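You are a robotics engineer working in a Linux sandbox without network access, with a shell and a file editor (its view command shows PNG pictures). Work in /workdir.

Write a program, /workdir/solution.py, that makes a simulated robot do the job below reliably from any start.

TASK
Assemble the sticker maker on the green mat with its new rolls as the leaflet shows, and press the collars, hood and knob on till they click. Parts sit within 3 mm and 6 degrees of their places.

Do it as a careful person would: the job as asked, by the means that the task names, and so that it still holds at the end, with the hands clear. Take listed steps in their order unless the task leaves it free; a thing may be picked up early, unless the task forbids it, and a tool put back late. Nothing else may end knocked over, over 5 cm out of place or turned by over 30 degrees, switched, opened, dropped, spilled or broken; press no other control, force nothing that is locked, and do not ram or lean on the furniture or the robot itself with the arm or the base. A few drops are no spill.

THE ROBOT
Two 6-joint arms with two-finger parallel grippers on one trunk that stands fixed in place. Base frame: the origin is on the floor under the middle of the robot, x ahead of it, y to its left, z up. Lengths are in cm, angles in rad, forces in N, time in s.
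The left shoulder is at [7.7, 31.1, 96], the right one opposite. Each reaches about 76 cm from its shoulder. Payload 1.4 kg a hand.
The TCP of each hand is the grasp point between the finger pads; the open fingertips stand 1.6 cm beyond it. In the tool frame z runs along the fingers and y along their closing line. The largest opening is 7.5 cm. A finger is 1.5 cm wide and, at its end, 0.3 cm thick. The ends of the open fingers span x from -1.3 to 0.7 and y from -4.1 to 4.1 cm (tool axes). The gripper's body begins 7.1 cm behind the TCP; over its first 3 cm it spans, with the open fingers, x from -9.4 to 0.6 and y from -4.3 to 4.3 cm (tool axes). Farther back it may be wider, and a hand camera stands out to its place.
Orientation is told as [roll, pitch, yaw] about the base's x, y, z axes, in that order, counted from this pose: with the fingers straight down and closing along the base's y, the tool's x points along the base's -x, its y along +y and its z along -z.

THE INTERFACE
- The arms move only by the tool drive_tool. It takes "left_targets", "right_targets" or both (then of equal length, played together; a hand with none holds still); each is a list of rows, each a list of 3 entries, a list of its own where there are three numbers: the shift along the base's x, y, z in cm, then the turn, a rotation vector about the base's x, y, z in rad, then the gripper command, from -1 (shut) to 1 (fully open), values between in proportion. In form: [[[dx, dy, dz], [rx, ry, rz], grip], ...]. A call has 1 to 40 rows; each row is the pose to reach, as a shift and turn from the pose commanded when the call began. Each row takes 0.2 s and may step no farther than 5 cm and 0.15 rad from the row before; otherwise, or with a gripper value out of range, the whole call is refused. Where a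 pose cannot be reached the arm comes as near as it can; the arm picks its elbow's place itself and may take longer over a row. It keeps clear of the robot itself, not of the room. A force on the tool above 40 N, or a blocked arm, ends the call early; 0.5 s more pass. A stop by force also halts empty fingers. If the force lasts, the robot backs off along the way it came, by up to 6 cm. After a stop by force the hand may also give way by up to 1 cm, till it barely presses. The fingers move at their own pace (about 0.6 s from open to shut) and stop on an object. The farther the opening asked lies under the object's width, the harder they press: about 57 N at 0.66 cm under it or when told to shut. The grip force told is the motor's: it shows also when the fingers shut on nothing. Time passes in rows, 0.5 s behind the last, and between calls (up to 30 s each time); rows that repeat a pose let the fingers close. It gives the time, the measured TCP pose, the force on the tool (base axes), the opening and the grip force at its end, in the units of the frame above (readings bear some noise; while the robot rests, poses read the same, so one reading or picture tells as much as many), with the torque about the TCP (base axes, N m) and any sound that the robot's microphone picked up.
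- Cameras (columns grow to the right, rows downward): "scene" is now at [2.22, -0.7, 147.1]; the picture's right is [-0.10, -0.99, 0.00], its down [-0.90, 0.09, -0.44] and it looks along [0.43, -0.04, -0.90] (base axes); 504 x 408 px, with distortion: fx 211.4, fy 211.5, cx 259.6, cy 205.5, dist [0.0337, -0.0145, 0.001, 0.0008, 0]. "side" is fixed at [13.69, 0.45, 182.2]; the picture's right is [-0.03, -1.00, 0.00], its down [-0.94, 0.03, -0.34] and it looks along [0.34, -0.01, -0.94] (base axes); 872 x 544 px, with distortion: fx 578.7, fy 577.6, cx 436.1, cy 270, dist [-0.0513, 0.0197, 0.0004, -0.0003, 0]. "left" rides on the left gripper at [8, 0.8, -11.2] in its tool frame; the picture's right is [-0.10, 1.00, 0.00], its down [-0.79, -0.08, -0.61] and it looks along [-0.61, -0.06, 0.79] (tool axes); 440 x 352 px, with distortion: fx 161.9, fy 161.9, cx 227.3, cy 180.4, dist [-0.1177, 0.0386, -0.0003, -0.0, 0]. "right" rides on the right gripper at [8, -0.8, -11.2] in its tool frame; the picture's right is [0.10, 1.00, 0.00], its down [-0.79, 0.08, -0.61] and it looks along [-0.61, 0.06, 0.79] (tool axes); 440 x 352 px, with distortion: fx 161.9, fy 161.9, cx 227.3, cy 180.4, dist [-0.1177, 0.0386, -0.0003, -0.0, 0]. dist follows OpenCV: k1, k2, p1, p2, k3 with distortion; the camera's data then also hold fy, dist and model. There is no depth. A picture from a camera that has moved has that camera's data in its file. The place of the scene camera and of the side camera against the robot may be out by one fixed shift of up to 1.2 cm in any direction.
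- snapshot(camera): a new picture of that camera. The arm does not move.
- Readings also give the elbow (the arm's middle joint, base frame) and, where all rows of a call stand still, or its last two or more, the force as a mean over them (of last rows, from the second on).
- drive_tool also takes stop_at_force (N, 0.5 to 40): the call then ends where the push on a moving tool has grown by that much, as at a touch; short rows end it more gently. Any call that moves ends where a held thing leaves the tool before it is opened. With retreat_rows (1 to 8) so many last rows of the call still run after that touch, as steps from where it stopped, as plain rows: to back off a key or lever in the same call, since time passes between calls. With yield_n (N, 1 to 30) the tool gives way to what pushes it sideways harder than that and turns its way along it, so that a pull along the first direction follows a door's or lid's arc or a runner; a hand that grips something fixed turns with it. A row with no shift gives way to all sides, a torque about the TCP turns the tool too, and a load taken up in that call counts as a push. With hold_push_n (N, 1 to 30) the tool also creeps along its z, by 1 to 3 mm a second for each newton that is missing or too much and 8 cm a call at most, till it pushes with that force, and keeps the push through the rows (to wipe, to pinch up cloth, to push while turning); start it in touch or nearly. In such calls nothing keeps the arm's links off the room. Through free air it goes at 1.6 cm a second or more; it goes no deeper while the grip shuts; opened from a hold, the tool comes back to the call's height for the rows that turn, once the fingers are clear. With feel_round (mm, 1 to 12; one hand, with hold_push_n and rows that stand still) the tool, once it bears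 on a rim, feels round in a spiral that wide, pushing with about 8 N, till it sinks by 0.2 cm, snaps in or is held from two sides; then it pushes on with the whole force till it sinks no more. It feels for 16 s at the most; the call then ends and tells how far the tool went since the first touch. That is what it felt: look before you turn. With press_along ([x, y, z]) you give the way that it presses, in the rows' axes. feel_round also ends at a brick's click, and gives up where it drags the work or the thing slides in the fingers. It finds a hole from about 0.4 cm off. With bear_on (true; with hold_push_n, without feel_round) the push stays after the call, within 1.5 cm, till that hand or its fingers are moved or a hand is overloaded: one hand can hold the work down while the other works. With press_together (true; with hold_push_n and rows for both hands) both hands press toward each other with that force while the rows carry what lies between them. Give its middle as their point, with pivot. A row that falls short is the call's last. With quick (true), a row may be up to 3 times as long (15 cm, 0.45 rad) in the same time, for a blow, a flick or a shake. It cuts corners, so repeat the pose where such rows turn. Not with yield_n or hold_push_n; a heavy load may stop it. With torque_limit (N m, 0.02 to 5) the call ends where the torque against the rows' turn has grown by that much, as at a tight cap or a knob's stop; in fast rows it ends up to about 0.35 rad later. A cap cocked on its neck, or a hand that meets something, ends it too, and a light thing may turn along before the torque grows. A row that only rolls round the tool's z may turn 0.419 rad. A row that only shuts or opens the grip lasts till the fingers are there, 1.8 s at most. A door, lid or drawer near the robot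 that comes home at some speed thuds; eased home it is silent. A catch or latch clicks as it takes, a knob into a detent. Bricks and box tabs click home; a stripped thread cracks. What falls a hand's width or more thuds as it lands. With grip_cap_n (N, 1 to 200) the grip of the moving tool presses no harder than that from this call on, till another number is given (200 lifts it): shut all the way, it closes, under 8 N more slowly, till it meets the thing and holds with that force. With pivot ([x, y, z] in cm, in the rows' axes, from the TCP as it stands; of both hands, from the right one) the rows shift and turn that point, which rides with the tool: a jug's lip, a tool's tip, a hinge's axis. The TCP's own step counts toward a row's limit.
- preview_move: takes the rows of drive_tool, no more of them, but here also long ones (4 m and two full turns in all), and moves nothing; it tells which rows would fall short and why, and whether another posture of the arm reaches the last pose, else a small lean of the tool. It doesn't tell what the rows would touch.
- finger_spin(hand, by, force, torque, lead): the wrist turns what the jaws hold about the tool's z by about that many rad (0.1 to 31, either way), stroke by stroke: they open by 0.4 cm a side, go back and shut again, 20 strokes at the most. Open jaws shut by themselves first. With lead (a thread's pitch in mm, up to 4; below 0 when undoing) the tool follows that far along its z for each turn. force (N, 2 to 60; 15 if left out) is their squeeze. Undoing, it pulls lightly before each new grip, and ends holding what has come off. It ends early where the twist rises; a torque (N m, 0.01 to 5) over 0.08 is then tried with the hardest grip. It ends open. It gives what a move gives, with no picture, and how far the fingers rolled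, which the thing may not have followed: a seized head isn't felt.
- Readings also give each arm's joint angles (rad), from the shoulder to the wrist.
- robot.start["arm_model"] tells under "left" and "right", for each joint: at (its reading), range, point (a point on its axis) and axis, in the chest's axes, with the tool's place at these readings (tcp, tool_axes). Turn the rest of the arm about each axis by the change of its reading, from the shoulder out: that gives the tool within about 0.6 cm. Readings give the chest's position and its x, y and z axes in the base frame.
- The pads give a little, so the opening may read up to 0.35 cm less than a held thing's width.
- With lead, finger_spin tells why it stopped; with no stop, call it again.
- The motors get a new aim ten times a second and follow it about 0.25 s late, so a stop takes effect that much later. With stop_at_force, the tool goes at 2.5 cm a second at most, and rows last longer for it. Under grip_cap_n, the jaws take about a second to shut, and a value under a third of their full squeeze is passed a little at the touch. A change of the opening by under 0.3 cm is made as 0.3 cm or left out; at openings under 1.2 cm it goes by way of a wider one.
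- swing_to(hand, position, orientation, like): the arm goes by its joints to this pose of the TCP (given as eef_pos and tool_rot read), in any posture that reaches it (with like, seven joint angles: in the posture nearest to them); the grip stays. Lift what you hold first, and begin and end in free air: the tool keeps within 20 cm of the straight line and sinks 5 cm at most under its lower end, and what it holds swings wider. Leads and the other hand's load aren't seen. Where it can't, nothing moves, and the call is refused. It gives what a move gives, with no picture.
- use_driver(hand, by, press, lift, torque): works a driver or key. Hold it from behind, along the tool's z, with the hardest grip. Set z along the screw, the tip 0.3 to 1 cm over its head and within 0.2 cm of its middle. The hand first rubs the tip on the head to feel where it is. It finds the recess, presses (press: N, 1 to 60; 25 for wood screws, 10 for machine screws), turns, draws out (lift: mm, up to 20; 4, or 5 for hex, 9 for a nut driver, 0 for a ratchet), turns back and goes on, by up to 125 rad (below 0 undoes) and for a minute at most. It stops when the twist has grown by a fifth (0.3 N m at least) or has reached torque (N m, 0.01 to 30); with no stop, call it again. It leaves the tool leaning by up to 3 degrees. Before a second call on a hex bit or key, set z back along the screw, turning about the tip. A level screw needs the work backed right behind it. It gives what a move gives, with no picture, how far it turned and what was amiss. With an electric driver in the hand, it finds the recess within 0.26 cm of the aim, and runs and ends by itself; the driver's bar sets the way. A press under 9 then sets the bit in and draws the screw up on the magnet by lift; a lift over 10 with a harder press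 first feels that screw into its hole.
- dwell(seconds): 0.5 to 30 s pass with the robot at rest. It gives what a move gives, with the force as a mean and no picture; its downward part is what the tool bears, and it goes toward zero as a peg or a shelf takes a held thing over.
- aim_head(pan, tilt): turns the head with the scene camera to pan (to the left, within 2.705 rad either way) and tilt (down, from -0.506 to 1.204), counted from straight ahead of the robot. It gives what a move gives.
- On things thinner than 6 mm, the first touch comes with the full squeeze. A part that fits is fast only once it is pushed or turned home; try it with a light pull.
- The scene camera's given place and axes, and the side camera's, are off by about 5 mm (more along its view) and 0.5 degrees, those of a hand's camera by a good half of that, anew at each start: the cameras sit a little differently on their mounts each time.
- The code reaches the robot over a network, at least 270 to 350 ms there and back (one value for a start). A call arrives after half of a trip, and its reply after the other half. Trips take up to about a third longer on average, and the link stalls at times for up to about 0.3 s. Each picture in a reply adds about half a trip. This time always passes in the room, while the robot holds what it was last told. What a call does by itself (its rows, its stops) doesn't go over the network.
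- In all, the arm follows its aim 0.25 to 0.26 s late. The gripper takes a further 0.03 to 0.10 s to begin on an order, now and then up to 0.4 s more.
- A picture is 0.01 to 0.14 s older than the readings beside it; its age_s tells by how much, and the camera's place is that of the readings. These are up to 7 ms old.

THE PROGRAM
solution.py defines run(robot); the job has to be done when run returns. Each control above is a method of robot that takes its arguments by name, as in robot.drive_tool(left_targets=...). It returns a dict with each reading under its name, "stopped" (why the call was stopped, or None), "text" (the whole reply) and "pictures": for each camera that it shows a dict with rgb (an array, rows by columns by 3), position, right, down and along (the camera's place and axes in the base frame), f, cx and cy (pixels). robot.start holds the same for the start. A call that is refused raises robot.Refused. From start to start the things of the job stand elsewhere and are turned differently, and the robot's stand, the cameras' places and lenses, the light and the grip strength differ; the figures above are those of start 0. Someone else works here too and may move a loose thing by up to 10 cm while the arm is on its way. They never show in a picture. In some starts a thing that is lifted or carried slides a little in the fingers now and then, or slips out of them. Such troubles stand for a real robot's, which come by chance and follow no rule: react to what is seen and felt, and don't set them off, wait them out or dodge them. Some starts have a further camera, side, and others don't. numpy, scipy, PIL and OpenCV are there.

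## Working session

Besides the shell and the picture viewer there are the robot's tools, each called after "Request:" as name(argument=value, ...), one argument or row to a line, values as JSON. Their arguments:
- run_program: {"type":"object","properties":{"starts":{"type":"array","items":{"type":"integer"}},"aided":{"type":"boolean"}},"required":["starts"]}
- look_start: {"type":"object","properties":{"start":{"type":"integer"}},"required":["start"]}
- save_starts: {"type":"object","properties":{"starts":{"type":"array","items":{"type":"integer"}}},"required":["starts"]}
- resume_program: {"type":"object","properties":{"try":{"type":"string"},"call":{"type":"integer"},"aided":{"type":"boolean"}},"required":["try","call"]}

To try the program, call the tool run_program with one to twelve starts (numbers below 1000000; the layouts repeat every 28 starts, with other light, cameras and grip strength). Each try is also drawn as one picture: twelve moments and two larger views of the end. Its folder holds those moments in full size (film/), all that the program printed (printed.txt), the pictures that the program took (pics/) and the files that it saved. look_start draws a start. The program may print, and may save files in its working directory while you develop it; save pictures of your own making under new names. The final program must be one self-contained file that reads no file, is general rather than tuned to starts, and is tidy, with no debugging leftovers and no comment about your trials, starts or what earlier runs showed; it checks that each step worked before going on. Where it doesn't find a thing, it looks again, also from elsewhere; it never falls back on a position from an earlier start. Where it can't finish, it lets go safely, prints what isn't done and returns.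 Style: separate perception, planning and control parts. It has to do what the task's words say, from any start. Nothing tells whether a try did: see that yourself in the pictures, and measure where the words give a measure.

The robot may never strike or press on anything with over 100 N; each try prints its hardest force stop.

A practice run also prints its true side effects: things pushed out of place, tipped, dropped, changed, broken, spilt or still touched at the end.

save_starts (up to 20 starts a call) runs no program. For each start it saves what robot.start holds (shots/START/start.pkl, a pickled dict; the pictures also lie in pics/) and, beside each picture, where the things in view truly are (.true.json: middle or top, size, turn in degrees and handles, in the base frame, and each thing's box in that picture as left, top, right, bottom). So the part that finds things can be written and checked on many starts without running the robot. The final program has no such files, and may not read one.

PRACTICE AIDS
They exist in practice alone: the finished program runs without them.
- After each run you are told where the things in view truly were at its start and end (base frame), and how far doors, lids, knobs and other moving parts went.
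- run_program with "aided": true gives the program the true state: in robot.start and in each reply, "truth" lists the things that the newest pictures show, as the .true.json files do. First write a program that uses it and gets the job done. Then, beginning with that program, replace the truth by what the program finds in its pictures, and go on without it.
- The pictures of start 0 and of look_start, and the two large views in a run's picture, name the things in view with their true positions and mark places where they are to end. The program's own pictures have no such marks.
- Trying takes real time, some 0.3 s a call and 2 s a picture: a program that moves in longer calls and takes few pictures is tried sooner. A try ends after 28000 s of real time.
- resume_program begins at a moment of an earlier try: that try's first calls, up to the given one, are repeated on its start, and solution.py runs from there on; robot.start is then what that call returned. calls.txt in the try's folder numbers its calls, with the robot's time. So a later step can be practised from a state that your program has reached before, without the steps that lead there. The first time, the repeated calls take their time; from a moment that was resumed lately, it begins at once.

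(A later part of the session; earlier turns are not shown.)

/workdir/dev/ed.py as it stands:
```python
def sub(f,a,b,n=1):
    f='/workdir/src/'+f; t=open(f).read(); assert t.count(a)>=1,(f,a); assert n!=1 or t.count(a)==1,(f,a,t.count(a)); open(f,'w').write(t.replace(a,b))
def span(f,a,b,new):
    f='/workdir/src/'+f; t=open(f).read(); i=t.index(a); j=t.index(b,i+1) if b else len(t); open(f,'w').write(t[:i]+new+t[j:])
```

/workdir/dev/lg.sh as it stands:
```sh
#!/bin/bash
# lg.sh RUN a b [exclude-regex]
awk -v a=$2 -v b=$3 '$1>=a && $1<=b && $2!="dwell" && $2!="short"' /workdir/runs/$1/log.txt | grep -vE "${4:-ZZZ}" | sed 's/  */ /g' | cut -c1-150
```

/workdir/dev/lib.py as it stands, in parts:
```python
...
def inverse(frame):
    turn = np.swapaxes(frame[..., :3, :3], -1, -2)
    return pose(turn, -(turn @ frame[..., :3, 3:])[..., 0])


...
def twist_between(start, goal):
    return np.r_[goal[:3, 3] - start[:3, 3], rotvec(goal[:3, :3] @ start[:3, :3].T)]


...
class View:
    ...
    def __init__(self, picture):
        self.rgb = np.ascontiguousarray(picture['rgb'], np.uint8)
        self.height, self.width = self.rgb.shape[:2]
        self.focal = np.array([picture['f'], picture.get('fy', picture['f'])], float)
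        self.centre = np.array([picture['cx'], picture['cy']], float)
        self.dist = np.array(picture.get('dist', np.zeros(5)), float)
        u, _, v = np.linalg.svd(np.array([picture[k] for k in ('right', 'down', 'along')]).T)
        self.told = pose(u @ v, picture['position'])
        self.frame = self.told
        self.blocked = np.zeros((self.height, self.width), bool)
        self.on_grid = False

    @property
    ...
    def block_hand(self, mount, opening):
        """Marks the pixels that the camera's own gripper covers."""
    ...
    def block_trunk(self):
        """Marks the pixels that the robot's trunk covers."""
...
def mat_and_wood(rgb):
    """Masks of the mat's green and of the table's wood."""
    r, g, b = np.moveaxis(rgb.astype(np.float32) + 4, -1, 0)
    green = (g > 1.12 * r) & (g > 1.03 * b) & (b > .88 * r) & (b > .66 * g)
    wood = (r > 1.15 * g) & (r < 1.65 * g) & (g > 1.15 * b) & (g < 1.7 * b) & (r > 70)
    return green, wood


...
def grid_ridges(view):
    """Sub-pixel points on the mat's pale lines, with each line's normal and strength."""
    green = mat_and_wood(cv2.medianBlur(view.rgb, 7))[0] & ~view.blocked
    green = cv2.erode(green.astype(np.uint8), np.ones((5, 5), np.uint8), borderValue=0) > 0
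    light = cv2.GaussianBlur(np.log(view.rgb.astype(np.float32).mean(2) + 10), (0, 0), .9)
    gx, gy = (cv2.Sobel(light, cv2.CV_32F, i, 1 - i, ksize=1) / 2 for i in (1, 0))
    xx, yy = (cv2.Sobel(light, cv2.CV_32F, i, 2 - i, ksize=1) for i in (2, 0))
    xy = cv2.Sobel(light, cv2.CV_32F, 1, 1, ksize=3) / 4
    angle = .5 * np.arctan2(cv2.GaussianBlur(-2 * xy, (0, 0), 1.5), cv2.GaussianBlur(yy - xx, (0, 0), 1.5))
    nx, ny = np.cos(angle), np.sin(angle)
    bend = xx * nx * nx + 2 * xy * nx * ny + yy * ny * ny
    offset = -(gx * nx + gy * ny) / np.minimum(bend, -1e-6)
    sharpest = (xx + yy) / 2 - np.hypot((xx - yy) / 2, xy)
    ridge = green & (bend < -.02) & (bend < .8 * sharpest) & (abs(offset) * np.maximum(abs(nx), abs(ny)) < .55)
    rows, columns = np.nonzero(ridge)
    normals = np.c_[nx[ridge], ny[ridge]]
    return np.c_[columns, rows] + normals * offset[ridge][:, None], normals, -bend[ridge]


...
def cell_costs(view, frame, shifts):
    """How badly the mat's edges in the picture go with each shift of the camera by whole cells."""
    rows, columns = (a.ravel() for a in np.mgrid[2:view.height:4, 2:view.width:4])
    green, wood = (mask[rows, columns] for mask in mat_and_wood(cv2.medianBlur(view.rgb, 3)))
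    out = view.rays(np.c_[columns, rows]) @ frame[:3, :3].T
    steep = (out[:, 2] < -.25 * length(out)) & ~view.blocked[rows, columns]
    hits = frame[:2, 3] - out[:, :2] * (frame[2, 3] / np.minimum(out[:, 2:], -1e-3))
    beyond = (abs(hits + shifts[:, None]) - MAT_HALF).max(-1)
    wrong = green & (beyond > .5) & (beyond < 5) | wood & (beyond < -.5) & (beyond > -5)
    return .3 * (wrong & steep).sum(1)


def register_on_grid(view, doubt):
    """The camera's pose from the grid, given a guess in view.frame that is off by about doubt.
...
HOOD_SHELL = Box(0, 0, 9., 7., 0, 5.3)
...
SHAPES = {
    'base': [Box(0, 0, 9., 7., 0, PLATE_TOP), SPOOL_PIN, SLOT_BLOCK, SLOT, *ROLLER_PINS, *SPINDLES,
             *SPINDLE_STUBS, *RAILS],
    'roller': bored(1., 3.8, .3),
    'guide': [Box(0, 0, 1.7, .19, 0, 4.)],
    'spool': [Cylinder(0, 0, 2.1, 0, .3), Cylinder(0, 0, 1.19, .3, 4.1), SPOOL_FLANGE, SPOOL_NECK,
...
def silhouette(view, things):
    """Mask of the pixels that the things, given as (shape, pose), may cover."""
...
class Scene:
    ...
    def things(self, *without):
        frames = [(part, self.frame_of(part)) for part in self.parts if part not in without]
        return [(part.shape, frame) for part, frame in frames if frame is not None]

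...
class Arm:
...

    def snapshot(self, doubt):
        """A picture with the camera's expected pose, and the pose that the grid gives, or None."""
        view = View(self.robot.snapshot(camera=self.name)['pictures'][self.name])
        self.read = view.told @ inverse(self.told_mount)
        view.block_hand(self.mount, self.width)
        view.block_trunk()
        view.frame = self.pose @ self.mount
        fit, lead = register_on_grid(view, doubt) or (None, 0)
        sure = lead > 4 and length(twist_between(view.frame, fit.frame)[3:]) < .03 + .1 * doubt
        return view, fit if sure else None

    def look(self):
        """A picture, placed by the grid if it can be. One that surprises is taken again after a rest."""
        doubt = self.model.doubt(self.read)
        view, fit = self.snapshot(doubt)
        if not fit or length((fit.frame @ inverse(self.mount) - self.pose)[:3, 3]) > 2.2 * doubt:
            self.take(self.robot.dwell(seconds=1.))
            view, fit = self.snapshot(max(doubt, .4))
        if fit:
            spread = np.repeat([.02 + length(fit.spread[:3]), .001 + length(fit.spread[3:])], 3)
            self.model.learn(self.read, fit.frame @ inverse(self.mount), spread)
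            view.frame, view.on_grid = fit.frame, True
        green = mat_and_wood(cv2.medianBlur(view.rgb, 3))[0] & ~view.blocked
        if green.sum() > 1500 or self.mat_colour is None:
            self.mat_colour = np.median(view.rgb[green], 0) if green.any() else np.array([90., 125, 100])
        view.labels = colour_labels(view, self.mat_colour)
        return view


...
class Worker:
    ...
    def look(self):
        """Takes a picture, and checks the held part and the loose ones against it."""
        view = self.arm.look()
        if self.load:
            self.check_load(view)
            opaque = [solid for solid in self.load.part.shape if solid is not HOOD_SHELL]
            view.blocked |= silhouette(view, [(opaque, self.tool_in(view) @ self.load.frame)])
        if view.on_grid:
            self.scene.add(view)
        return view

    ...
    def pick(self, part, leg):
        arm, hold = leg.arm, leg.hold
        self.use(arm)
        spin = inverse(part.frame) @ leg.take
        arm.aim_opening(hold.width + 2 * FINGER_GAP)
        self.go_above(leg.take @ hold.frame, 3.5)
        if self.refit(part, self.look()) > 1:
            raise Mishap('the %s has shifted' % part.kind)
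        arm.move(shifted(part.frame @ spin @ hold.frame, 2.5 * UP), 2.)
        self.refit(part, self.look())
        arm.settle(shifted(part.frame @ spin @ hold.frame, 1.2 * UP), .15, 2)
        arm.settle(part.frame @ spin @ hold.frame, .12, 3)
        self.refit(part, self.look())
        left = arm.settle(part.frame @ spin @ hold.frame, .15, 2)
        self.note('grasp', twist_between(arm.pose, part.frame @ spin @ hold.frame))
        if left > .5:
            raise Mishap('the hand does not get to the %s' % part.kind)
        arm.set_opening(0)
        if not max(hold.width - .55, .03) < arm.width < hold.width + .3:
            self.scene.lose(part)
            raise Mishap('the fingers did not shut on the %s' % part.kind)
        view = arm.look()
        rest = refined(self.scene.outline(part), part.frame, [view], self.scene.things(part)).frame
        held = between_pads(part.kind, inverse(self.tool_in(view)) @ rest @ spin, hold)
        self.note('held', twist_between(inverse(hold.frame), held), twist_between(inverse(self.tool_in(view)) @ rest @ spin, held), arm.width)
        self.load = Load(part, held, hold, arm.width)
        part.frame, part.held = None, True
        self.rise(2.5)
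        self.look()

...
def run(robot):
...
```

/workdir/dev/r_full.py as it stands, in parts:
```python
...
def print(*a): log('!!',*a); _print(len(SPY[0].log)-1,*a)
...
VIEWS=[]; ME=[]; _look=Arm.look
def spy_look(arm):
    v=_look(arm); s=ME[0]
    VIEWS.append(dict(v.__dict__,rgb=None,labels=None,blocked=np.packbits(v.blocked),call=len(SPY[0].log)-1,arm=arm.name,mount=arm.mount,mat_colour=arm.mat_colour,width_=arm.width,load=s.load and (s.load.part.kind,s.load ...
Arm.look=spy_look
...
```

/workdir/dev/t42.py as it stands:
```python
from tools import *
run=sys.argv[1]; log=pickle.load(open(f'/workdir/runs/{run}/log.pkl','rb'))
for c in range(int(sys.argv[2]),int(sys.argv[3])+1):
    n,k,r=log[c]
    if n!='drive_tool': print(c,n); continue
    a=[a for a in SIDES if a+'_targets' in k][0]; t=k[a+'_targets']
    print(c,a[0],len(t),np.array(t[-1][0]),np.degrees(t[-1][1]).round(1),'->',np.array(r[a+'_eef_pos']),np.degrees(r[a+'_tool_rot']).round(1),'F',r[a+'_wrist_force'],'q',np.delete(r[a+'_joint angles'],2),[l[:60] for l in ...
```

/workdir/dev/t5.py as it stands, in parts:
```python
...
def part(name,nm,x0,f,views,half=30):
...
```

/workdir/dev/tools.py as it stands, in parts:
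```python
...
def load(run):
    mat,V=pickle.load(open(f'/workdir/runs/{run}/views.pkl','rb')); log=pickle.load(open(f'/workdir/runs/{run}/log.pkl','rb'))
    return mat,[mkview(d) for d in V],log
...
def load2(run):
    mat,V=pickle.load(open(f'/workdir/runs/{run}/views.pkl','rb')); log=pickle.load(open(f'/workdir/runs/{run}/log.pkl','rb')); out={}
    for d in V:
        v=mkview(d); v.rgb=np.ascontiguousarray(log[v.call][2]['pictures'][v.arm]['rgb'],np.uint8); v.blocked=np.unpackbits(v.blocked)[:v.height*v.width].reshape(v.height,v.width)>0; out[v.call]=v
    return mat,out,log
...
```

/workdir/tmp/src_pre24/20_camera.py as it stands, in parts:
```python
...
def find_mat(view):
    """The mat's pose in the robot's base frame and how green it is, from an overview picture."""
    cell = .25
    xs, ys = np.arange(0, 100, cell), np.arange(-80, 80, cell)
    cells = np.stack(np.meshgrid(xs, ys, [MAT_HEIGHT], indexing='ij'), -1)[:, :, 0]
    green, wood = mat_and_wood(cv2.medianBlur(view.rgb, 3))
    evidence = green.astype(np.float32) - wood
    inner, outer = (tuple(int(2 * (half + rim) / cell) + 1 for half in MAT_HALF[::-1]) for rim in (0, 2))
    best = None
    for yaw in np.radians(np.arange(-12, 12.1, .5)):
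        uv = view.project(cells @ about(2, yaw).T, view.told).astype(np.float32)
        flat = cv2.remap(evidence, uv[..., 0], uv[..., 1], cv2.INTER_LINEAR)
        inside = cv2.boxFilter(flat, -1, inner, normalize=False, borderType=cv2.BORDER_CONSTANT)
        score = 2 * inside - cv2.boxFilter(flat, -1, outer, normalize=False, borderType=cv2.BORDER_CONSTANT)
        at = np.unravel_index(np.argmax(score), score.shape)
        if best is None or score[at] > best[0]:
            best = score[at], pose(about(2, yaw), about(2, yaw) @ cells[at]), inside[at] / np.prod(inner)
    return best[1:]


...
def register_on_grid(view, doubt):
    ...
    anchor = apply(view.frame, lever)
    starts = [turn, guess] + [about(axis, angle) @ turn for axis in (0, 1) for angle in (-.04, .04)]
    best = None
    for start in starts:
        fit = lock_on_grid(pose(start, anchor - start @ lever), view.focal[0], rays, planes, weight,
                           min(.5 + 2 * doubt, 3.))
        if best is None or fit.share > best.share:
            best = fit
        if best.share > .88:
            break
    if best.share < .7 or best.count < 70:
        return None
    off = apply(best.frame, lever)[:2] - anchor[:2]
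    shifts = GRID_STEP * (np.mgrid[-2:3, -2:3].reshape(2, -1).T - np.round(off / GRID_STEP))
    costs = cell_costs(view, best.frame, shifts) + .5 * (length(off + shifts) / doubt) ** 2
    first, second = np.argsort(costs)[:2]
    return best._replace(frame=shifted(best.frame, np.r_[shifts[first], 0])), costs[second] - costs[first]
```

View /workdir/tmp/a.png

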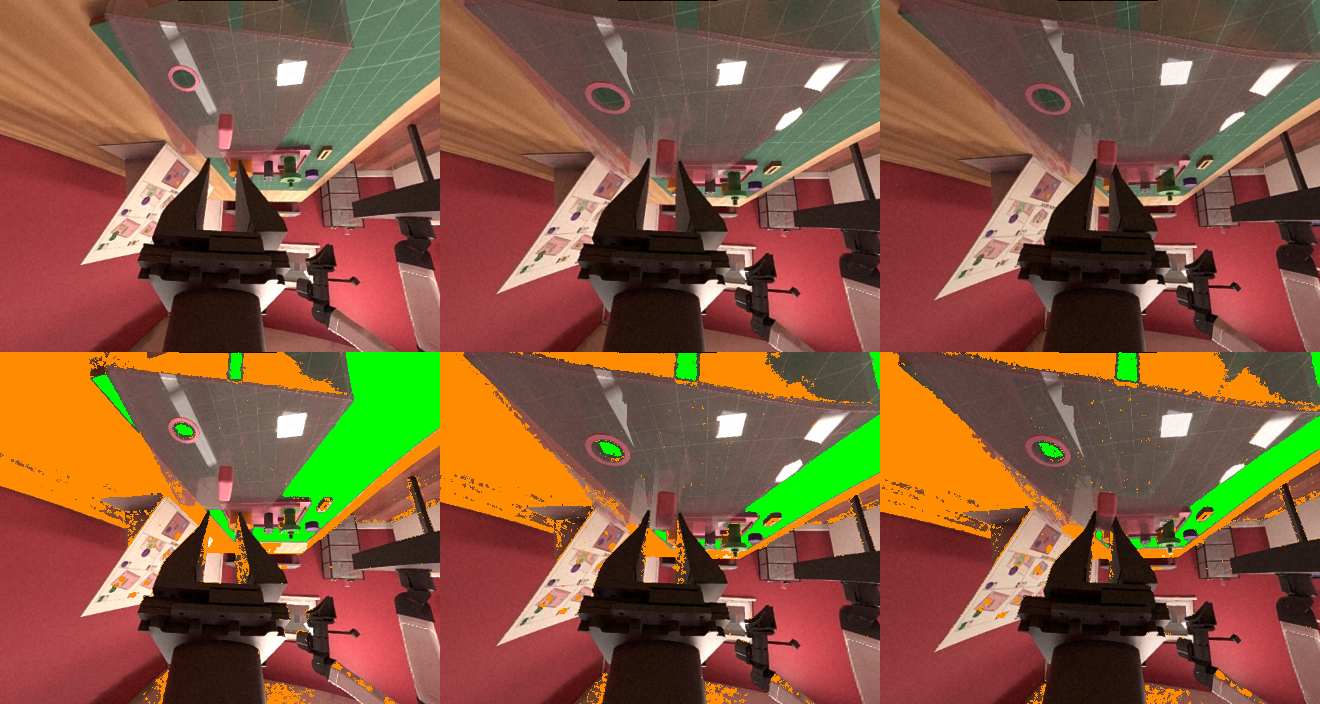

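```bash
cd /workdir/dev; python - <<'EOF'
from ed import *
sub('20_camera.py','''        self.blocked = np.zeros((self.height, self.width), bool)
''','''        self.blocked = np.zeros((self.height, self.width), bool)
        self.tinted = np.zeros((self.height, self.width), bool)  # seen through the clear hood
''')
sub('20_camera.py','''    green = mat_and_wood(cv2.medianBlur(view.rgb, 7))[0] & ~view.blocked
''','''    smooth = cv2.medianBlur(view.rgb, 7)
    green = (mat_and_wood(smooth)[0] | view.tinted & (smooth[..., 0] < 1.35 * smooth[..., 1])) & ~view.blocked
''')
sub('20_camera.py','''    wrong = green & (beyond > .5) & (beyond < 5) | wood & (beyond < -.5) & (beyond > -5)
    return .3 * (wrong & steep).sum(1)''','''    wood &= ~view.tinted[rows, columns]
    wrong = ((green & (beyond > .5) & (beyond < 5) | wood & (beyond < -.5) & (beyond > -5)) & steep).sum(1)
    return .3 * wrong / (1 + wrong.min() / 15)''')
sub('60_arm.py','def snapshot(self, doubt):','def snapshot(self, doubt, glass):')
sub('60_arm.py','''        view.frame = self.pose @ self.mount
''','''        view.frame = self.pose @ self.mount
        view.tinted = silhouette(view, glass)
''')
sub('60_arm.py','def look(self):','def look(self, glass):')
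sub('60_arm.py','self.snapshot(doubt)','self.snapshot(doubt, glass)')
sub('60_arm.py','self.snapshot(max(doubt, .4))','self.snapshot(max(doubt, .4), glass)')
sub('70_skills.py','''        view = self.arm.look()
''','''        view = self.picture()
''')
sub('70_skills.py','view = arm.look()','view = self.picture()')
sub('70_skills.py','''    def look(self):
''','''    def picture(self):
        held = [(self.load.part.shape, self.arm.pose @ self.load.frame)] if self.load else []
        return self.arm.look([([HOOD_SHELL], frame) for shape, frame in self.scene.things() + held if HOOD_SHELL in shape])

    def look(self):
''')
EOF
sed -i 's/def spy_look(arm):/def spy_look(arm,glass):/; s/v=_look(arm); s=ME\[0\]/v=_look(arm,glass); s=ME[0]/; s/labels=None,blocked/labels=None,tinted=None,blocked/' r_full.py
python build.py r_full.py; sed -n '/^def silhouette/,/return mask/p' lib.py >/dev/null; cat > t51.py <<'EOF'
from tools import *
def job(run):
    mat,V,log=load2(run); o=[]
    for c,v in V.items():
        tool=v.frame@inverse(v.mount)
        g=[f for k,f in v.things if k=='hood' and f is not None]+([tool@v.load[1]] if v.load and v.load[0]=='hood' else [])
        v.blocked=np.zeros_like(v.blocked); v.block_hand(v.mount,v.width_); v.block_trunk()
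        t=silhouette(v,[([HOOD_SHELL],f) for f in g])
        if t.mean()<.15: continue
        r=[]
        for m in (t&False,t):
            v.tinted=m; x=register_on_grid(v,.4)
            r.append('none' if x is None else '%.2f n%4d l%3.0f %s'%(x[0].share,x[0].count,x[1],(twist_between(v.frame,x[0].frame)[:3]*10).round(1)))
        o.append('%s %d %s t%.2f | %s | %s'%(run[-8:],c,'' if v.on_grid else 'OFF',t.mean(),*r))
    return o
if __name__=='__main__':
    from multiprocessing import Pool
    for o in Pool(2).imap(job,['024_start6','024_start0','024_start14']): print('\n'.join(o[::2]))
EOF
python t51.py | cut -c1-130
```

```text
2097 lines
4_start6 482  t0.18 | 0.96 n1014 l 11 [0.  0.  0.1] | 0.85 n1819 l 13 [-0.2 -0.5  0. ]
4_start6 489  t0.31 | 0.94 n 461 l  6 [-0.   0.  -0.1] | 0.80 n1730 l 12 [0.8 0.1 0.5]
4_start6 495  t0.31 | 0.93 n 305 l  7 [-2.9 -1.8  3.1] | 0.75 n1528 l  8 [0.  0.1 0.1]
4_start6 501  t0.31 | 0.92 n 938 l 17 [ 0. -0. -0.] | none
4_start6 526  t0.31 | none | none
4_start6 532 OFF t0.31 | none | none
4_start6 536  t0.31 | 0.95 n 244 l 14 [-0.1 -0.2  0.1] | 0.91 n 791 l 15 [2.9 0.9 2.8]
4_start6 542  t0.31 | 0.99 n 221 l 12 [-0. -0. -0.] | 0.78 n1124 l 12 [ 0.3 -0.1  0.2]
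4_start6 552  t0.31 | 0.95 n1373 l 30 [-0. -0. -0.] | 0.88 n2186 l 32 [0.3 1.4 0.4]
4_start6 558 OFF t0.31 | none | 0.74 n 912 l 12 [ 0.  -0.2  0.5]
4_start6 564  t0.31 | 0.87 n 496 l 11 [ 0. -0. -0.] | 0.77 n1596 l 11 [-0.3  0.4  0.1]
4_start6 577  t0.16 | 0.97 n2560 l 20 [-0. -0. -0.] | 0.96 n2907 l 20 [-0.   0.2  0.2]
4_start6 605  t0.16 | 0.92 n1318 l 22 [ 0. -0. -0.] | 0.89 n2055 l 22 [-0.3  0.2  0.1]
4_start6 609  t0.15 | 0.85 n1559 l 49 [-0.  0. -0.] | 0.83 n2174 l 49 [-0.1 -0.1 -0. ]
4_start6 613  t0.24 | 0.88 n 923 l  9 [-0.  0.  0.] | 0.82 n2193 l 12 [-0.  -0.3 -0.2]
4_start6 621  t0.25 | 0.84 n1214 l 11 [ 0. -0.  0.] | 0.79 n2450 l 12 [ 0.  -0.1 -0.1]
4_start6 625  t0.25 | 0.93 n 185 l 12 [0.2 0.7 0.3] | none
4_start0 304  t0.18 | 0.97 n1985 l 12 [0. 0. 0.] | 0.93 n2160 l 12 [ 0. -0. -0.]
4_start0 604  t0.18 | 0.86 n 636 l 20 [-0.  0. -0.] | 0.75 n1388 l 20 [-0.3  0.1 -0. ]
4_start0 609  t0.23 | 0.88 n1031 l 18 [0. 0. 0.] | 0.86 n1926 l 18 [ 0.5 -0.2  0.1]
4_start0 613  t0.23 | 0.92 n1000 l 19 [-0.  0. -0.] | 0.91 n2025 l 19 [1.  0.  0.2]
4_start0 628 OFF t0.29 | none | none
4_start0 635  t0.32 | 0.81 n 543 l 13 [-0.1  0.1  0. ] | 0.82 n2064 l 10 [ 2.3 -2.4 -0.3]
4_start0 641  t0.31 | 0.98 n 251 l 12 [-0.   0.3  0.3] | 0.72 n1008 l  7 [-0.9 -4.3 -2.4]
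4_start0 663  t0.31 | 0.98 n 120 l 12 [-0.4 -0.7 -0.5] | none
4_start0 699 OFF t0.31 | 0.90 n 101 l  4 [ 1.2 -6.9 12.1] | none
4_start0 735  t0.31 | 0.78 n 384 l 12 [-0. -0. -0.] | none
4_start0 764  t0.24 | 0.99 n 576 l 14 [ 0. -0.  0.] | 0.90 n 699 l 14 [ 0. -0. -0.]
4_start0 789  t0.26 | 0.99 n 763 l 12 [-0. -0. -0.] | 0.95 n 845 l 12 [ 0.  -0.3  0.3]
4_start0 832  t0.26 | 0.99 n 673 l 13 [ 0. -0.  0.] | 0.91 n 768 l 14 [-0.  -0.3  0.3]
4_start0 871  t0.27 | 0.99 n 998 l 12 [0. 0. 0.] | 0.96 n1052 l 12 [ 0.  -0.1  0.3]
_start14 47  t0.16 | 0.98 n3205 l 15 [-0.  0. -0.] | 0.95 n3796 l 15 [-0.1  0.1  0. ]
_start14 68  t0.16 | 0.98 n3196 l 13 [ 0. -0.  0.] | 0.94 n3768 l 14 [-0.1  0.1  0. ]
_start14 321  t0.21 | 0.90 n2403 l 12 [-0.  0.  0.] | 0.84 n3147 l 12 [-0.  0. -0.]
_start14 326  t0.22 | 0.91 n2329 l 12 [ 0.  0. -0.] | 0.84 n3069 l 12 [-0. -0.  0.]
_start14 331  t0.22 | 0.96 n4034 l 25 [-0. -0. -0.] | 0.92 n4320 l 26 [-0.1  0.  -0. ]
_start14 359  t0.26 | 0.97 n2719 l 25 [ 0. -0. -0.] | 0.91 n3013 l 27 [-0.1 -0.1 -0. ]
```

```bash
cd /workdir/dev; python - <<'EOF'
from ed import *
sub('20_camera.py','''    best = None
    for start in starts:''','''    best, clutter = None, .2 * view.tinted[uv[:, 1].astype(int), uv[:, 0].astype(int)].mean()
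    for start in starts:''')
sub('20_camera.py','if best.share > .88:','if best.share > .88 - clutter:')
sub('20_camera.py','if best.share < .7 or','if best.share < .7 - clutter or')
EOF
python build.py r_full.py; sed -i 's/o\[::2\]/[x for x in o if "none" in x or float(x.split("|")[2].split()[0])<.72]/' t51.py; python t51.py | cut -c1-130; ./lg.sh 024_start0 150 300 "inhand|hover|press " | awk '/LEG roller/{n++} n>=1' | cut -c1-110 | head -70
```

```text
2097 lines
4_start6 501  t0.31 | 0.92 n 938 l 17 [ 0. -0. -0.] | none
4_start6 526  t0.31 | none | none
4_start6 532 OFF t0.31 | none | 0.57 n 658 l  1 [-2.4  6.9 -3.2]
4_start6 534  t0.31 | none | none
4_start6 540 OFF t0.31 | none | 0.67 n 729 l  8 [-0.  -6.  -1.4]
4_start6 558 OFF t0.31 | none | 0.69 n 850 l  6 [-1.  -6.3 -1.6]
4_start6 625  t0.25 | 0.93 n 185 l 12 [0.2 0.7 0.3] | none
4_start6 627  t0.25 | 0.84 n 688 l 12 [-0. -0. -0.] | 0.70 n 813 l 12 [ 0.  -0.2 -0.1]
4_start0 628 OFF t0.29 | none | 0.69 n1133 l 11 [ 0.  -1.7  0.3]
4_start0 632  t0.32 | 0.83 n 576 l 12 [-0.1  0.1  0. ] | 0.71 n1805 l 12 [ 1.2 -0.6  0.6]
4_start0 647  t0.31 | 0.97 n  90 l 11 [-0.2 -0.6 -0.5] | none
4_start0 663  t0.31 | 0.98 n 120 l 12 [-0.4 -0.7 -0.5] | none
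4_start0 681  t0.31 | 0.89 n  80 l  2 [-2.8  8.2  9.5] | none
4_start0 699 OFF t0.31 | 0.90 n 101 l  4 [ 1.2 -6.9 12.1] | none
4_start0 719  t0.31 | 0.97 n 141 l 12 [-0.1 -0.1 -0.1] | none
4_start0 735  t0.31 | 0.78 n 384 l 12 [-0. -0. -0.] | 0.66 n 658 l 12 [-0.  -0.  -0.1]
4_start0 740  t0.31 | 0.79 n 401 l 12 [ 0.  0. -0.] | 0.66 n 629 l 12 [-0.1 -0.4 -0.3]

 296 LEG roller right c7.3 w2.0 take y-90 p-30 [ -6.12 -12.01] t0 put y-92 p-30 [ 3.14 -1.1 ] t0 
 298 refit roller [0.2 -0.0 0.0 | 0.0 0.0 0.0] 0.97 n39 T(0.1 0.2 0.0 t0/0) 
 300 refit roller [-0.1 0.1 0.0 | 0.0 0.0 0.0] 0.81 n39 T(0.1 0.1 -0.0 t0/0) 
```

```bash
cd /workdir/dev; python - <<'EOF'
from ed import *
sub('20_camera.py','''        self.tinted = np.zeros((self.height, self.width), bool)  # seen through the clear hood
''','''        self.taken = self.tinted = self.blocked.copy()  # where parts are; where the clear hood alone is
''')
sub('20_camera.py','wood &= ~view.tinted[rows, columns]','wood &= ~view.taken[rows, columns]')
sub('20_camera.py','(smooth[..., 0] < 1.35 * smooth[..., 1]))','(smooth[..., 0] < 1.35 * smooth[..., 1]) & (smooth[..., 1] < 150))')
sub('60_arm.py','doubt, glass):','doubt, things):')
sub('60_arm.py','''        view.tinted = silhouette(view, glass)
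''','''        view.taken = silhouette(view, things)
        view.tinted = view.taken & ~silhouette(view, [([s for s in shape if s is not HOOD_SHELL], at) for shape, at in things])
''')
sub('60_arm.py','def look(self, glass):','def look(self, things):')
sub('60_arm.py','self.snapshot(doubt, glass)','self.snapshot(doubt, things)')
sub('60_arm.py','.4), glass)','.4), things)')
sub('70_skills.py','return self.arm.look([([HOOD_SHELL], frame) for shape, frame in self.scene.things() + held if HOOD_SHELL in shape])','return self.arm.look(self.scene.things() + held)')
t=open('t51.py').read()
t=t.replace("        r=[]\n","        th=[(SHAPES[k],f) for k,f in v.things if f is not None]+([(SHAPES[v.load[0]],tool@v.load[1])] if v.load else [])\n        t0=time.time(); v.taken=silhouette(v,th); t=v.taken&~silhouette(v,[([s for s in sh if s is not HOOD_SHELL],f) for sh,f in th]); dt=time.time()-t0\n        r=[]\n").replace("t.mean(),*r","dt,*r")
open('t51.py','w').write(t)
EOF
sed -i 's/tinted=None,/tinted=None,taken=None,/' r_full.py; python build.py r_full.py; python t51.py | cut -c1-130; ./lg.sh 024_start0 40 296 "inhand|hover|press " | cut -c1-110 | awk 'NR<45 || NR%3==0' | head -70
```

```text
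2098 lines
4_start6 526  t0.00 | none | none
4_start6 532 OFF t0.00 | none | 0.60 n 670 l  4 [ -2.  -10.7  -2.5]
4_start6 534  t0.00 | none | none
4_start6 540 OFF t0.00 | none | 0.69 n 722 l  8 [-0.2 -6.5 -1.5]
4_start6 558 OFF t0.00 | none | 0.73 n 859 l  1 [ -2.2 -11.7  -3.8]
4_start0 628 OFF t0.01 | none | 0.70 n1128 l 11 [ 0.1 -1.6  0.4]

 41 held [-1.1 -0.1 -0.5 | 0.2 0.0 -0.1] [0.0 0.0 0.0 | 0.0 0.0 0.0] 0.52
 51 refit base [-0.8 -1.0 0.0 | 0.1 0.0 -0.2] 0.66 n604 
 51 LEG roller right c6.0 w2.0 take y23 p35 [-15.08 -2.62] t0 put y58 p35 [3.17 1. ] t0 
 53 refit roller [-0.1 0.0 0.0 | -0.0 -0.0 0.0] 0.87 n74 T(-0.1 0.1 -0.0 t0/0) 
 55 refit roller [0.2 0.1 0.0 | -0.0 -0.0 -0.1] 0.76 n72 T(-0.3 0.1 -0.0 t0/0) 
 58 refit roller [0.2 0.1 0.0 | 0.0 0.0 -0.1] 0.90 n70 T(-0.5 -0.0 -0.0 t0/0) 
 58 grasp [0.5 0.8 1.8 | 0.1 -0.0 -0.2]
 60 held [-1.8 -0.0 -1.3 | 0.3 0.1 0.4] [0.0 0.1 0.0 | -0.1 0.0 0.1] 1.83
 64 refit base [0.2 0.3 0.0 | 0.0 -0.0 -0.0] 0.72 n599 
 66 refit base [0.0 -0.1 0.0 | 0.0 -0.0 0.0] 0.69 n620 
 69 touch [1.0 2.1 33.4 | 0.3 -0.3 -0.2]
 74 touch [2.4 1.1 34.1 | 0.2 -0.8 0.1]
 80 touch [0.2 0.5 33.6 | 0.4 -0.2 -0.1]
 82 pushed [-0.2 2.3 34.4 | 0.5 -0.2 0.0]
 86 refit base [-0.0 -0.1 0.0 | 0.0 0.0 -0.0] 0.67 n623 
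 89 touch [2.6 1.1 36.6 | 0.0 -0.7 -0.0]
 96 touch [1.2 1.8 33.2 | 0.4 -0.2 -0.0]
 98 pushed [0.5 1.5 25.0 | 0.1 -0.1 0.2]
 101 lowered [0.6 1.4 2.6 | 0.1 -0.2 0.0]
 103 pressed [0.7 1.3 0.1 | 0.2 -0.1 0.1]
 106 seated roller [0.2 -0.1 -0.4 | 0.2 0.0 -0.0] 0.81 n49 T(-0.2 0.1 0.3 t0/0) [0.81, 0.5, 0.51, 0.44, 0.42, 
 106 LEG roller left c13.5 w2.0 take y-9 p40 [13.16 20.93] t0 put y-30 p40 [-12. 6.] t0 relay
 109 refit roller [-0.1 -0.2 -0.0 | 0.0 -0.0 2.4] 0.81 n71 T(-0.4 -0.1 0.1 t0/0) 
 111 refit roller [-0.0 -0.1 -0.0 | -0.0 0.0 -1.3] 0.79 n70 T(-0.4 -0.0 0.1 t0/0) 
 115 refit roller [-0.0 0.1 -0.0 | -0.0 0.0 -2.3] 0.79 n68 T(-0.3 -0.1 0.1 t0/0) 
 117 grasp [0.8 0.4 0.7 | 0.1 -0.1 -0.5]
 119 held [-0.9 -0.0 -0.3 | 0.4 -0.0 0.5] [0.0 0.4 0.0 | 0.0 -0.0 -0.0] 1.88
 130 refit roller [0.6 -0.0 0.0 | 0.0 -0.0 0.1] 0.72 n72 T(-0.5 0.3 -0.0 t0/0) 
 130 LEG roller right c7.3 w2.0 take y40 p40 [-11.85 5.87] t0 put y78 p40 [ 3.14 -1.09] t0 
 133 refit roller [-0.0 0.1 -0.0 | 0.0 -0.0 0.0] 0.92 n72 T(-0.5 0.2 -0.0 t0/0) 
 135 refit roller [0.1 0.1 0.0 | -0.0 0.0 -0.0] 0.91 n71 T(-0.6 0.1 -0.0 t0/0) 
 139 refit roller [-0.0 0.0 0.0 | 0.0 0.0 0.0] 0.87 n69 T(-0.6 0.1 -0.0 t0/0) 
 139 grasp [0.8 0.1 0.5 | 0.1 -0.1 -0.0]
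 141 held [-1.1 0.0 0.2 | 0.0 -0.1 0.0] [0.0 -0.2 0.0 | 0.0 -0.0 -0.0] 1.88
 147 refit base [0.1 0.1 -0.0 | 0.0 -0.0 0.1] 0.68 n680 OFFGRID
 151 refit base [-0.2 -0.3 -0.0 | -0.0 -0.0 -0.1] 0.68 n653 
 154 touch [2.8 1.5 38.5 | 0.2 -0.8 -0.0]
 160 touch [0.5 0.6 34.0 | 0.2 -0.3 0.1]
 162 pushed [0.3 1.6 33.7 | 0.5 -0.0 -0.2]
 169 touch [2.5 0.3 34.3 | 0.1 -0.6 0.0]
 175 refit base [-0.1 -0.1 0.0 | 0.0 -0.0 0.1] 0.68 n658 
 178 touch [0.6 0.3 34.0 | 0.1 -0.2 0.0]
 180 pushed [1.0 0.4 34.8 | 0.5 -0.4 0.0]
 186 touch [1.1 1.0 33.7 | 0.0 -0.2 0.1]
 188 pushed [0.7 1.1 34.0 | 0.5 -0.1 0.0]
 200 refit base [0.2 0.2 -0.0 | -0.0 -0.0 -0.2] 0.69 n649 
 212 touch [1.9 2.7 34.1 | 0.4 -0.6 -0.2]
 227 touch [1.1 1.9 33.8 | -0.0 -0.3 -0.2]
 240 touch [2.7 0.8 35.8 | 0.1 -0.6 0.0]
 248 pushed [1.9 2.0 35.0 | 0.2 -0.6 -0.3]
 260 pushed [1.5 1.5 33.5 | 0.2 -0.2 0.0]
 269 pushed [1.1 1.6 33.7 | 0.2 -0.5 -0.1]
 283 touch [2.0 1.8 34.0 | 0.2 -0.5 0.0]
 296 refit roller [-1.5 0.4 -0.0 | -0.0 -0.0 0.0] 0.88 n72 T(0.2 0.1 0.0 t0/0) 
```

```bash
cd /workdir/dev; ./lg.sh 024_start0 147 200 "inhand|press " | cut -c1-110; python t42.py 024_start0 148 180 | grep -v "snapshot\|dwell" | cut -c1-150
```

```text
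 147 refit base [0.1 0.1 -0.0 | 0.0 -0.0 0.1] 0.68 n680 OFFGRID
 151 refit base [-0.2 -0.3 -0.0 | -0.0 -0.0 -0.1] 0.68 n653 
 153 hover [-2.1 -0.3 38.9 | -0.3 0.2 0.0]
 154 touch [2.8 1.5 38.5 | 0.2 -0.8 -0.0]
 159 hover [1.3 0.7 44.4 | 0.2 -0.4 0.0]
 160 touch [0.5 0.6 34.0 | 0.2 -0.3 0.1]
 162 pushed [0.3 1.6 33.7 | 0.5 -0.0 -0.2]
 168 hover [-1.0 -0.8 40.9 | -0.3 0.0 0.1]
 169 touch [2.5 0.3 34.3 | 0.1 -0.6 0.0]
 175 refit base [-0.1 -0.1 0.0 | 0.0 -0.0 0.1] 0.68 n658 
 177 hover [-0.9 0.5 37.6 | -0.1 0.0 -0.1]
 178 touch [0.6 0.3 34.0 | 0.1 -0.2 0.0]
 180 pushed [1.0 0.4 34.8 | 0.5 -0.4 0.0]
 185 hover [1.1 0.6 40.3 | -0.2 0.1 0.0]
 186 touch [1.1 1.0 33.7 | 0.0 -0.2 0.1]
 188 pushed [0.7 1.1 34.0 | 0.5 -0.1 0.0]
 192 hover [0.2 0.6 44.8 | -0.2 -0.1 0.2]
 193 touch [-1.7 0.0 33.8 | 0.2 -0.3 0.0]
 195 pushed [-1.6 0.4 33.6 | 0.4 -0.3 -0.2]
 200 refit base [0.2 0.2 -0.0 | -0.0 -0.0 -0.2] 0.69 n649 
148 r 4 [-0.07 -0.09 -1.21] [-0.8 -0.2 -0.1] -> [58.4  -3.13 84.77] [ -6.1 -40.   86.5] F [0.4, 0.3, -0.6] q [ 0.38  1.1   0.75  0.84  1.01 -0.96] [] 
149 r 3 [ 0.02 -0.16  0.17] [-0.2 -0.2 -0. ] -> [58.51 -3.24 85.03] [ -6.5 -39.6  86.7] F [-0.8, 0.0, -0.2] q [ 0.38  1.1   0.73  0.86  1.02 -0.97] []
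150 r 3 [-0.06 -0.09 -0.01] [0.1 0.  0. ] -> [58.42 -3.3  84.79] [ -6.2 -39.4  86.6] F [0.8, 0.4, 0.0] q [ 0.37  1.1   0.74  0.85  1.02 -0.97] [] 
152 r 3 [-0.02  0.14 -0.13] [ 0.3 -0.3 -0.1] -> [58.35 -3.3  84.5 ] [ -6.2 -39.6  86.6] F [0.8, 0.3, -0.1] q [ 0.37  1.1   0.76  0.84  1.01 -0.97] [] 
153 r 4 [ 0.02 -0.03 -0.31] [ 0.2 -0.2 -0.1] -> [58.19 -3.38 84.03] [ -6.3 -39.6  86.6] F [0.7, 0.2, 0.0] q [ 0.37  1.08  0.81  0.8   1.01 -0.97] [] 
154 r 6 [ 0.14  0.03 -0.99] [ 0.2 -0.2 -0. ] -> [58.61 -3.23 84.  ] [ -7.6 -40.1  87.4] F [0.6, -0.6, 0.2] q [ 0.37  1.09  0.81  0.78  1.01 -0.97] [] 
155 r 3 [-0.   -0.01  1.65] [-0.  0.  0.] -> [58.62 -3.27 85.06] [ -7.4 -40.   87.3] F [-1.3, -0.2, -0.2] q [ 0.37  1.08  0.78  0.82  1.01 -0.97] [] 
156 r 3 [-0.17 -0.07 -0.01] [-0.1  0.4 -0. ] -> [58.36 -3.39 84.73] [ -6.8 -39.8  86.9] F [0.3, 0.8, 0.7] q [ 0.37  1.08  0.79  0.81  1.01 -0.97] [] 
157 r 3 [0.02 0.01 0.22] [ 0.   0.1 -0. ] -> [58.42 -3.34 85.24] [ -6.8 -40.   87. ] F [-1.2, 0.3, -0.4] q [ 0.37  1.08  0.77  0.83  1.01 -0.97] [] 
158 r 5 [-0.02 -0.   -0.65] [-0.1  0.1 -0.1] -> [58.38 -3.43 84.73] [ -6.6 -39.9  86.7] F [0.2, 0.2, 0.3] q [ 0.37  1.08  0.79  0.82  1.01 -0.97] [] 
159 r 4 [ 0.    0.06 -0.54] [-0.1  0.   0. ] -> [58.49 -3.31 84.59] [ -7.1 -40.1  87.1] F [0.4, -0.4, -0.3] q [ 0.37  1.08  0.8   0.8   1.01 -0.97] []
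160 r 8 [-0.07 -0.02 -1.54] [-0.2  0.3 -0. ] -> [58.42 -3.32 83.54] [ -6.9 -40.1  87. ] F [-0.1, -0.5, 1.8] q [ 0.37  1.09  0.83  0.77  1.01 -0.97] []
161 r 4 [-0.96 -0.67 -1.89] [-2.1  2.9 -0.5] -> [58.32 -3.24 83.42] [ -6.5 -40.3  86.4] F [0.1, -0.3, 5.9] q [ 0.37  1.09  0.84  0.76  1.01 -0.96] [] 
162 r 4 [0.96 0.67 1.89] [ 2.1 -2.9  0.5] -> [58.41 -3.23 83.51] [ -6.6 -40.3  86.6] F [-0.3, -0.3, 2.1] q [ 0.37  1.09  0.83  0.77  1.   -0.96] [] 
163 r 3 [-0.   -0.01  1.65] [-0. -0.  0.] -> [58.45 -3.25 84.59] [ -6.3 -40.2  86.4] F [-1.9, -1.3, -0.3] q [ 0.37  1.09  0.78  0.81  1.   -0.96] [] 
164 r 3 [-0.05 -0.09  0.32] [-0.2 -0.1  0.1] -> [58.39 -3.31 84.53] [ -6.1 -40.2  86.2] F [0.9, -0.1, 0.2] q [ 0.37  1.09  0.78  0.82  1.   -0.96] [] 
165 r 3 [-0.   -0.05  0.36] [-0.2 -0.3  0.2] -> [58.28 -3.37 84.71] [ -6.1 -39.8  86.6] F [0.0, -0.5, -0.2] q [ 0.37  1.09  0.77  0.84  1.01 -0.97] []
166 r 3 [ 0.07 -0.    0.23] [ 0.1 -0.3 -0.1] -> [58.26 -3.46 84.72] [ -6.2 -39.6  86.6] F [0.4, 0.9, -0.6] q [ 0.37  1.09  0.78  0.83  1.01 -0.97] [] 
167 r 3 [ 0.09  0.08 -0.13] [ 0.2 -0.2 -0. ] -> [58.49 -3.36 84.96] [ -7.  -39.8  87.1] F [2.8, 0.7, 0.0] q [ 0.37  1.09  0.78  0.83  1.01 -0.97] [] 
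168 r 5 [-0.07  0.01 -0.76] [ 0.   0.2 -0.1] -> [58.29 -3.43 84.24] [ -6.6 -39.6  86.8] F [-1.1, 1.2, -1.6] q [ 0.37  1.08  0.81  0.81  1.01 -0.97] []
169 r 6 [ 0.07  0.06 -1.19] [ 0.2 -0.  -0. ] -> [58.59 -3.34 83.58] [ -7.4 -40.   87.3] F [-0.2, -0.2, 0.8] q [ 0.37  1.09  0.82  0.77  1.01 -0.97] []
170 r 3 [-0.   -0.01  1.65] [-0. -0.  0.] -> [58.48 -3.37 84.48] [ -6.9 -39.8  87. ] F [-0.6, 0.0, -0.9] q [ 0.37  1.09  0.79  0.81  1.01 -0.97] [] 
171 r 3 [-0.07 -0.    0.39] [ 0.   0.2 -0.1] -> [58.37 -3.41 84.52] [ -6.6 -39.7  86.8] F [1.0, -0.7, -0.3] q [ 0.37  1.09  0.79  0.82  1.01 -0.97] []
172 r 3 [0.01 0.02 0.37] [ 0.1 -0.  -0. ] -> [58.38 -3.26 85.09] [ -6.5 -39.9  86.3] F [1.2, 0.4, -0.2] q [ 0.37  1.08  0.77  0.83  1.01 -0.96] [] 
176 r 4 [-0.02  0.15 -0.42] [-0.1 -0.1  0.2] -> [58.56 -3.18 85.49] [ -7.2 -40.   87.1] F [1.3, -0.1, 0.2] q [ 0.38  1.09  0.75  0.84  1.01 -0.97] [] 
177 r 7 [-0.14 -0.08 -1.29] [-0.1  0.4  0.1] -> [58.26 -3.22 83.91] [ -6.5 -39.7  86.7] F [0.4, -0.5, -0.1] q [ 0.38  1.09  0.81  0.8   1.01 -0.97] []
178 r 5 [ 0.07 -0.05 -0.86] [ 0.1 -0.   0.1] -> [58.4  -3.25 83.55] [ -6.9 -39.9  87. ] F [-0.1, 0.2, 2.1] q [ 0.37  1.09  0.82  0.77  1.01 -0.97] [] 
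179 r 4 [-0.96 -0.67 -1.88] [-2.1  2.9 -0.5] -> [58.34 -3.26 83.45] [ -6.7 -40.   86.8] F [-0.6, -1.2, 2.7] q [ 0.37  1.09  0.83  0.77  1.01 -0.97] []
180 r 4 [0.96 0.67 1.88] [ 2.1 -2.9  0.5] -> [58.43 -3.27 83.62] [ -7.1 -40.3  87.2] F [3.5, -0.2, 1.8] q [ 0.37  1.08  0.83  0.76  1.   -0.97] [] 
```

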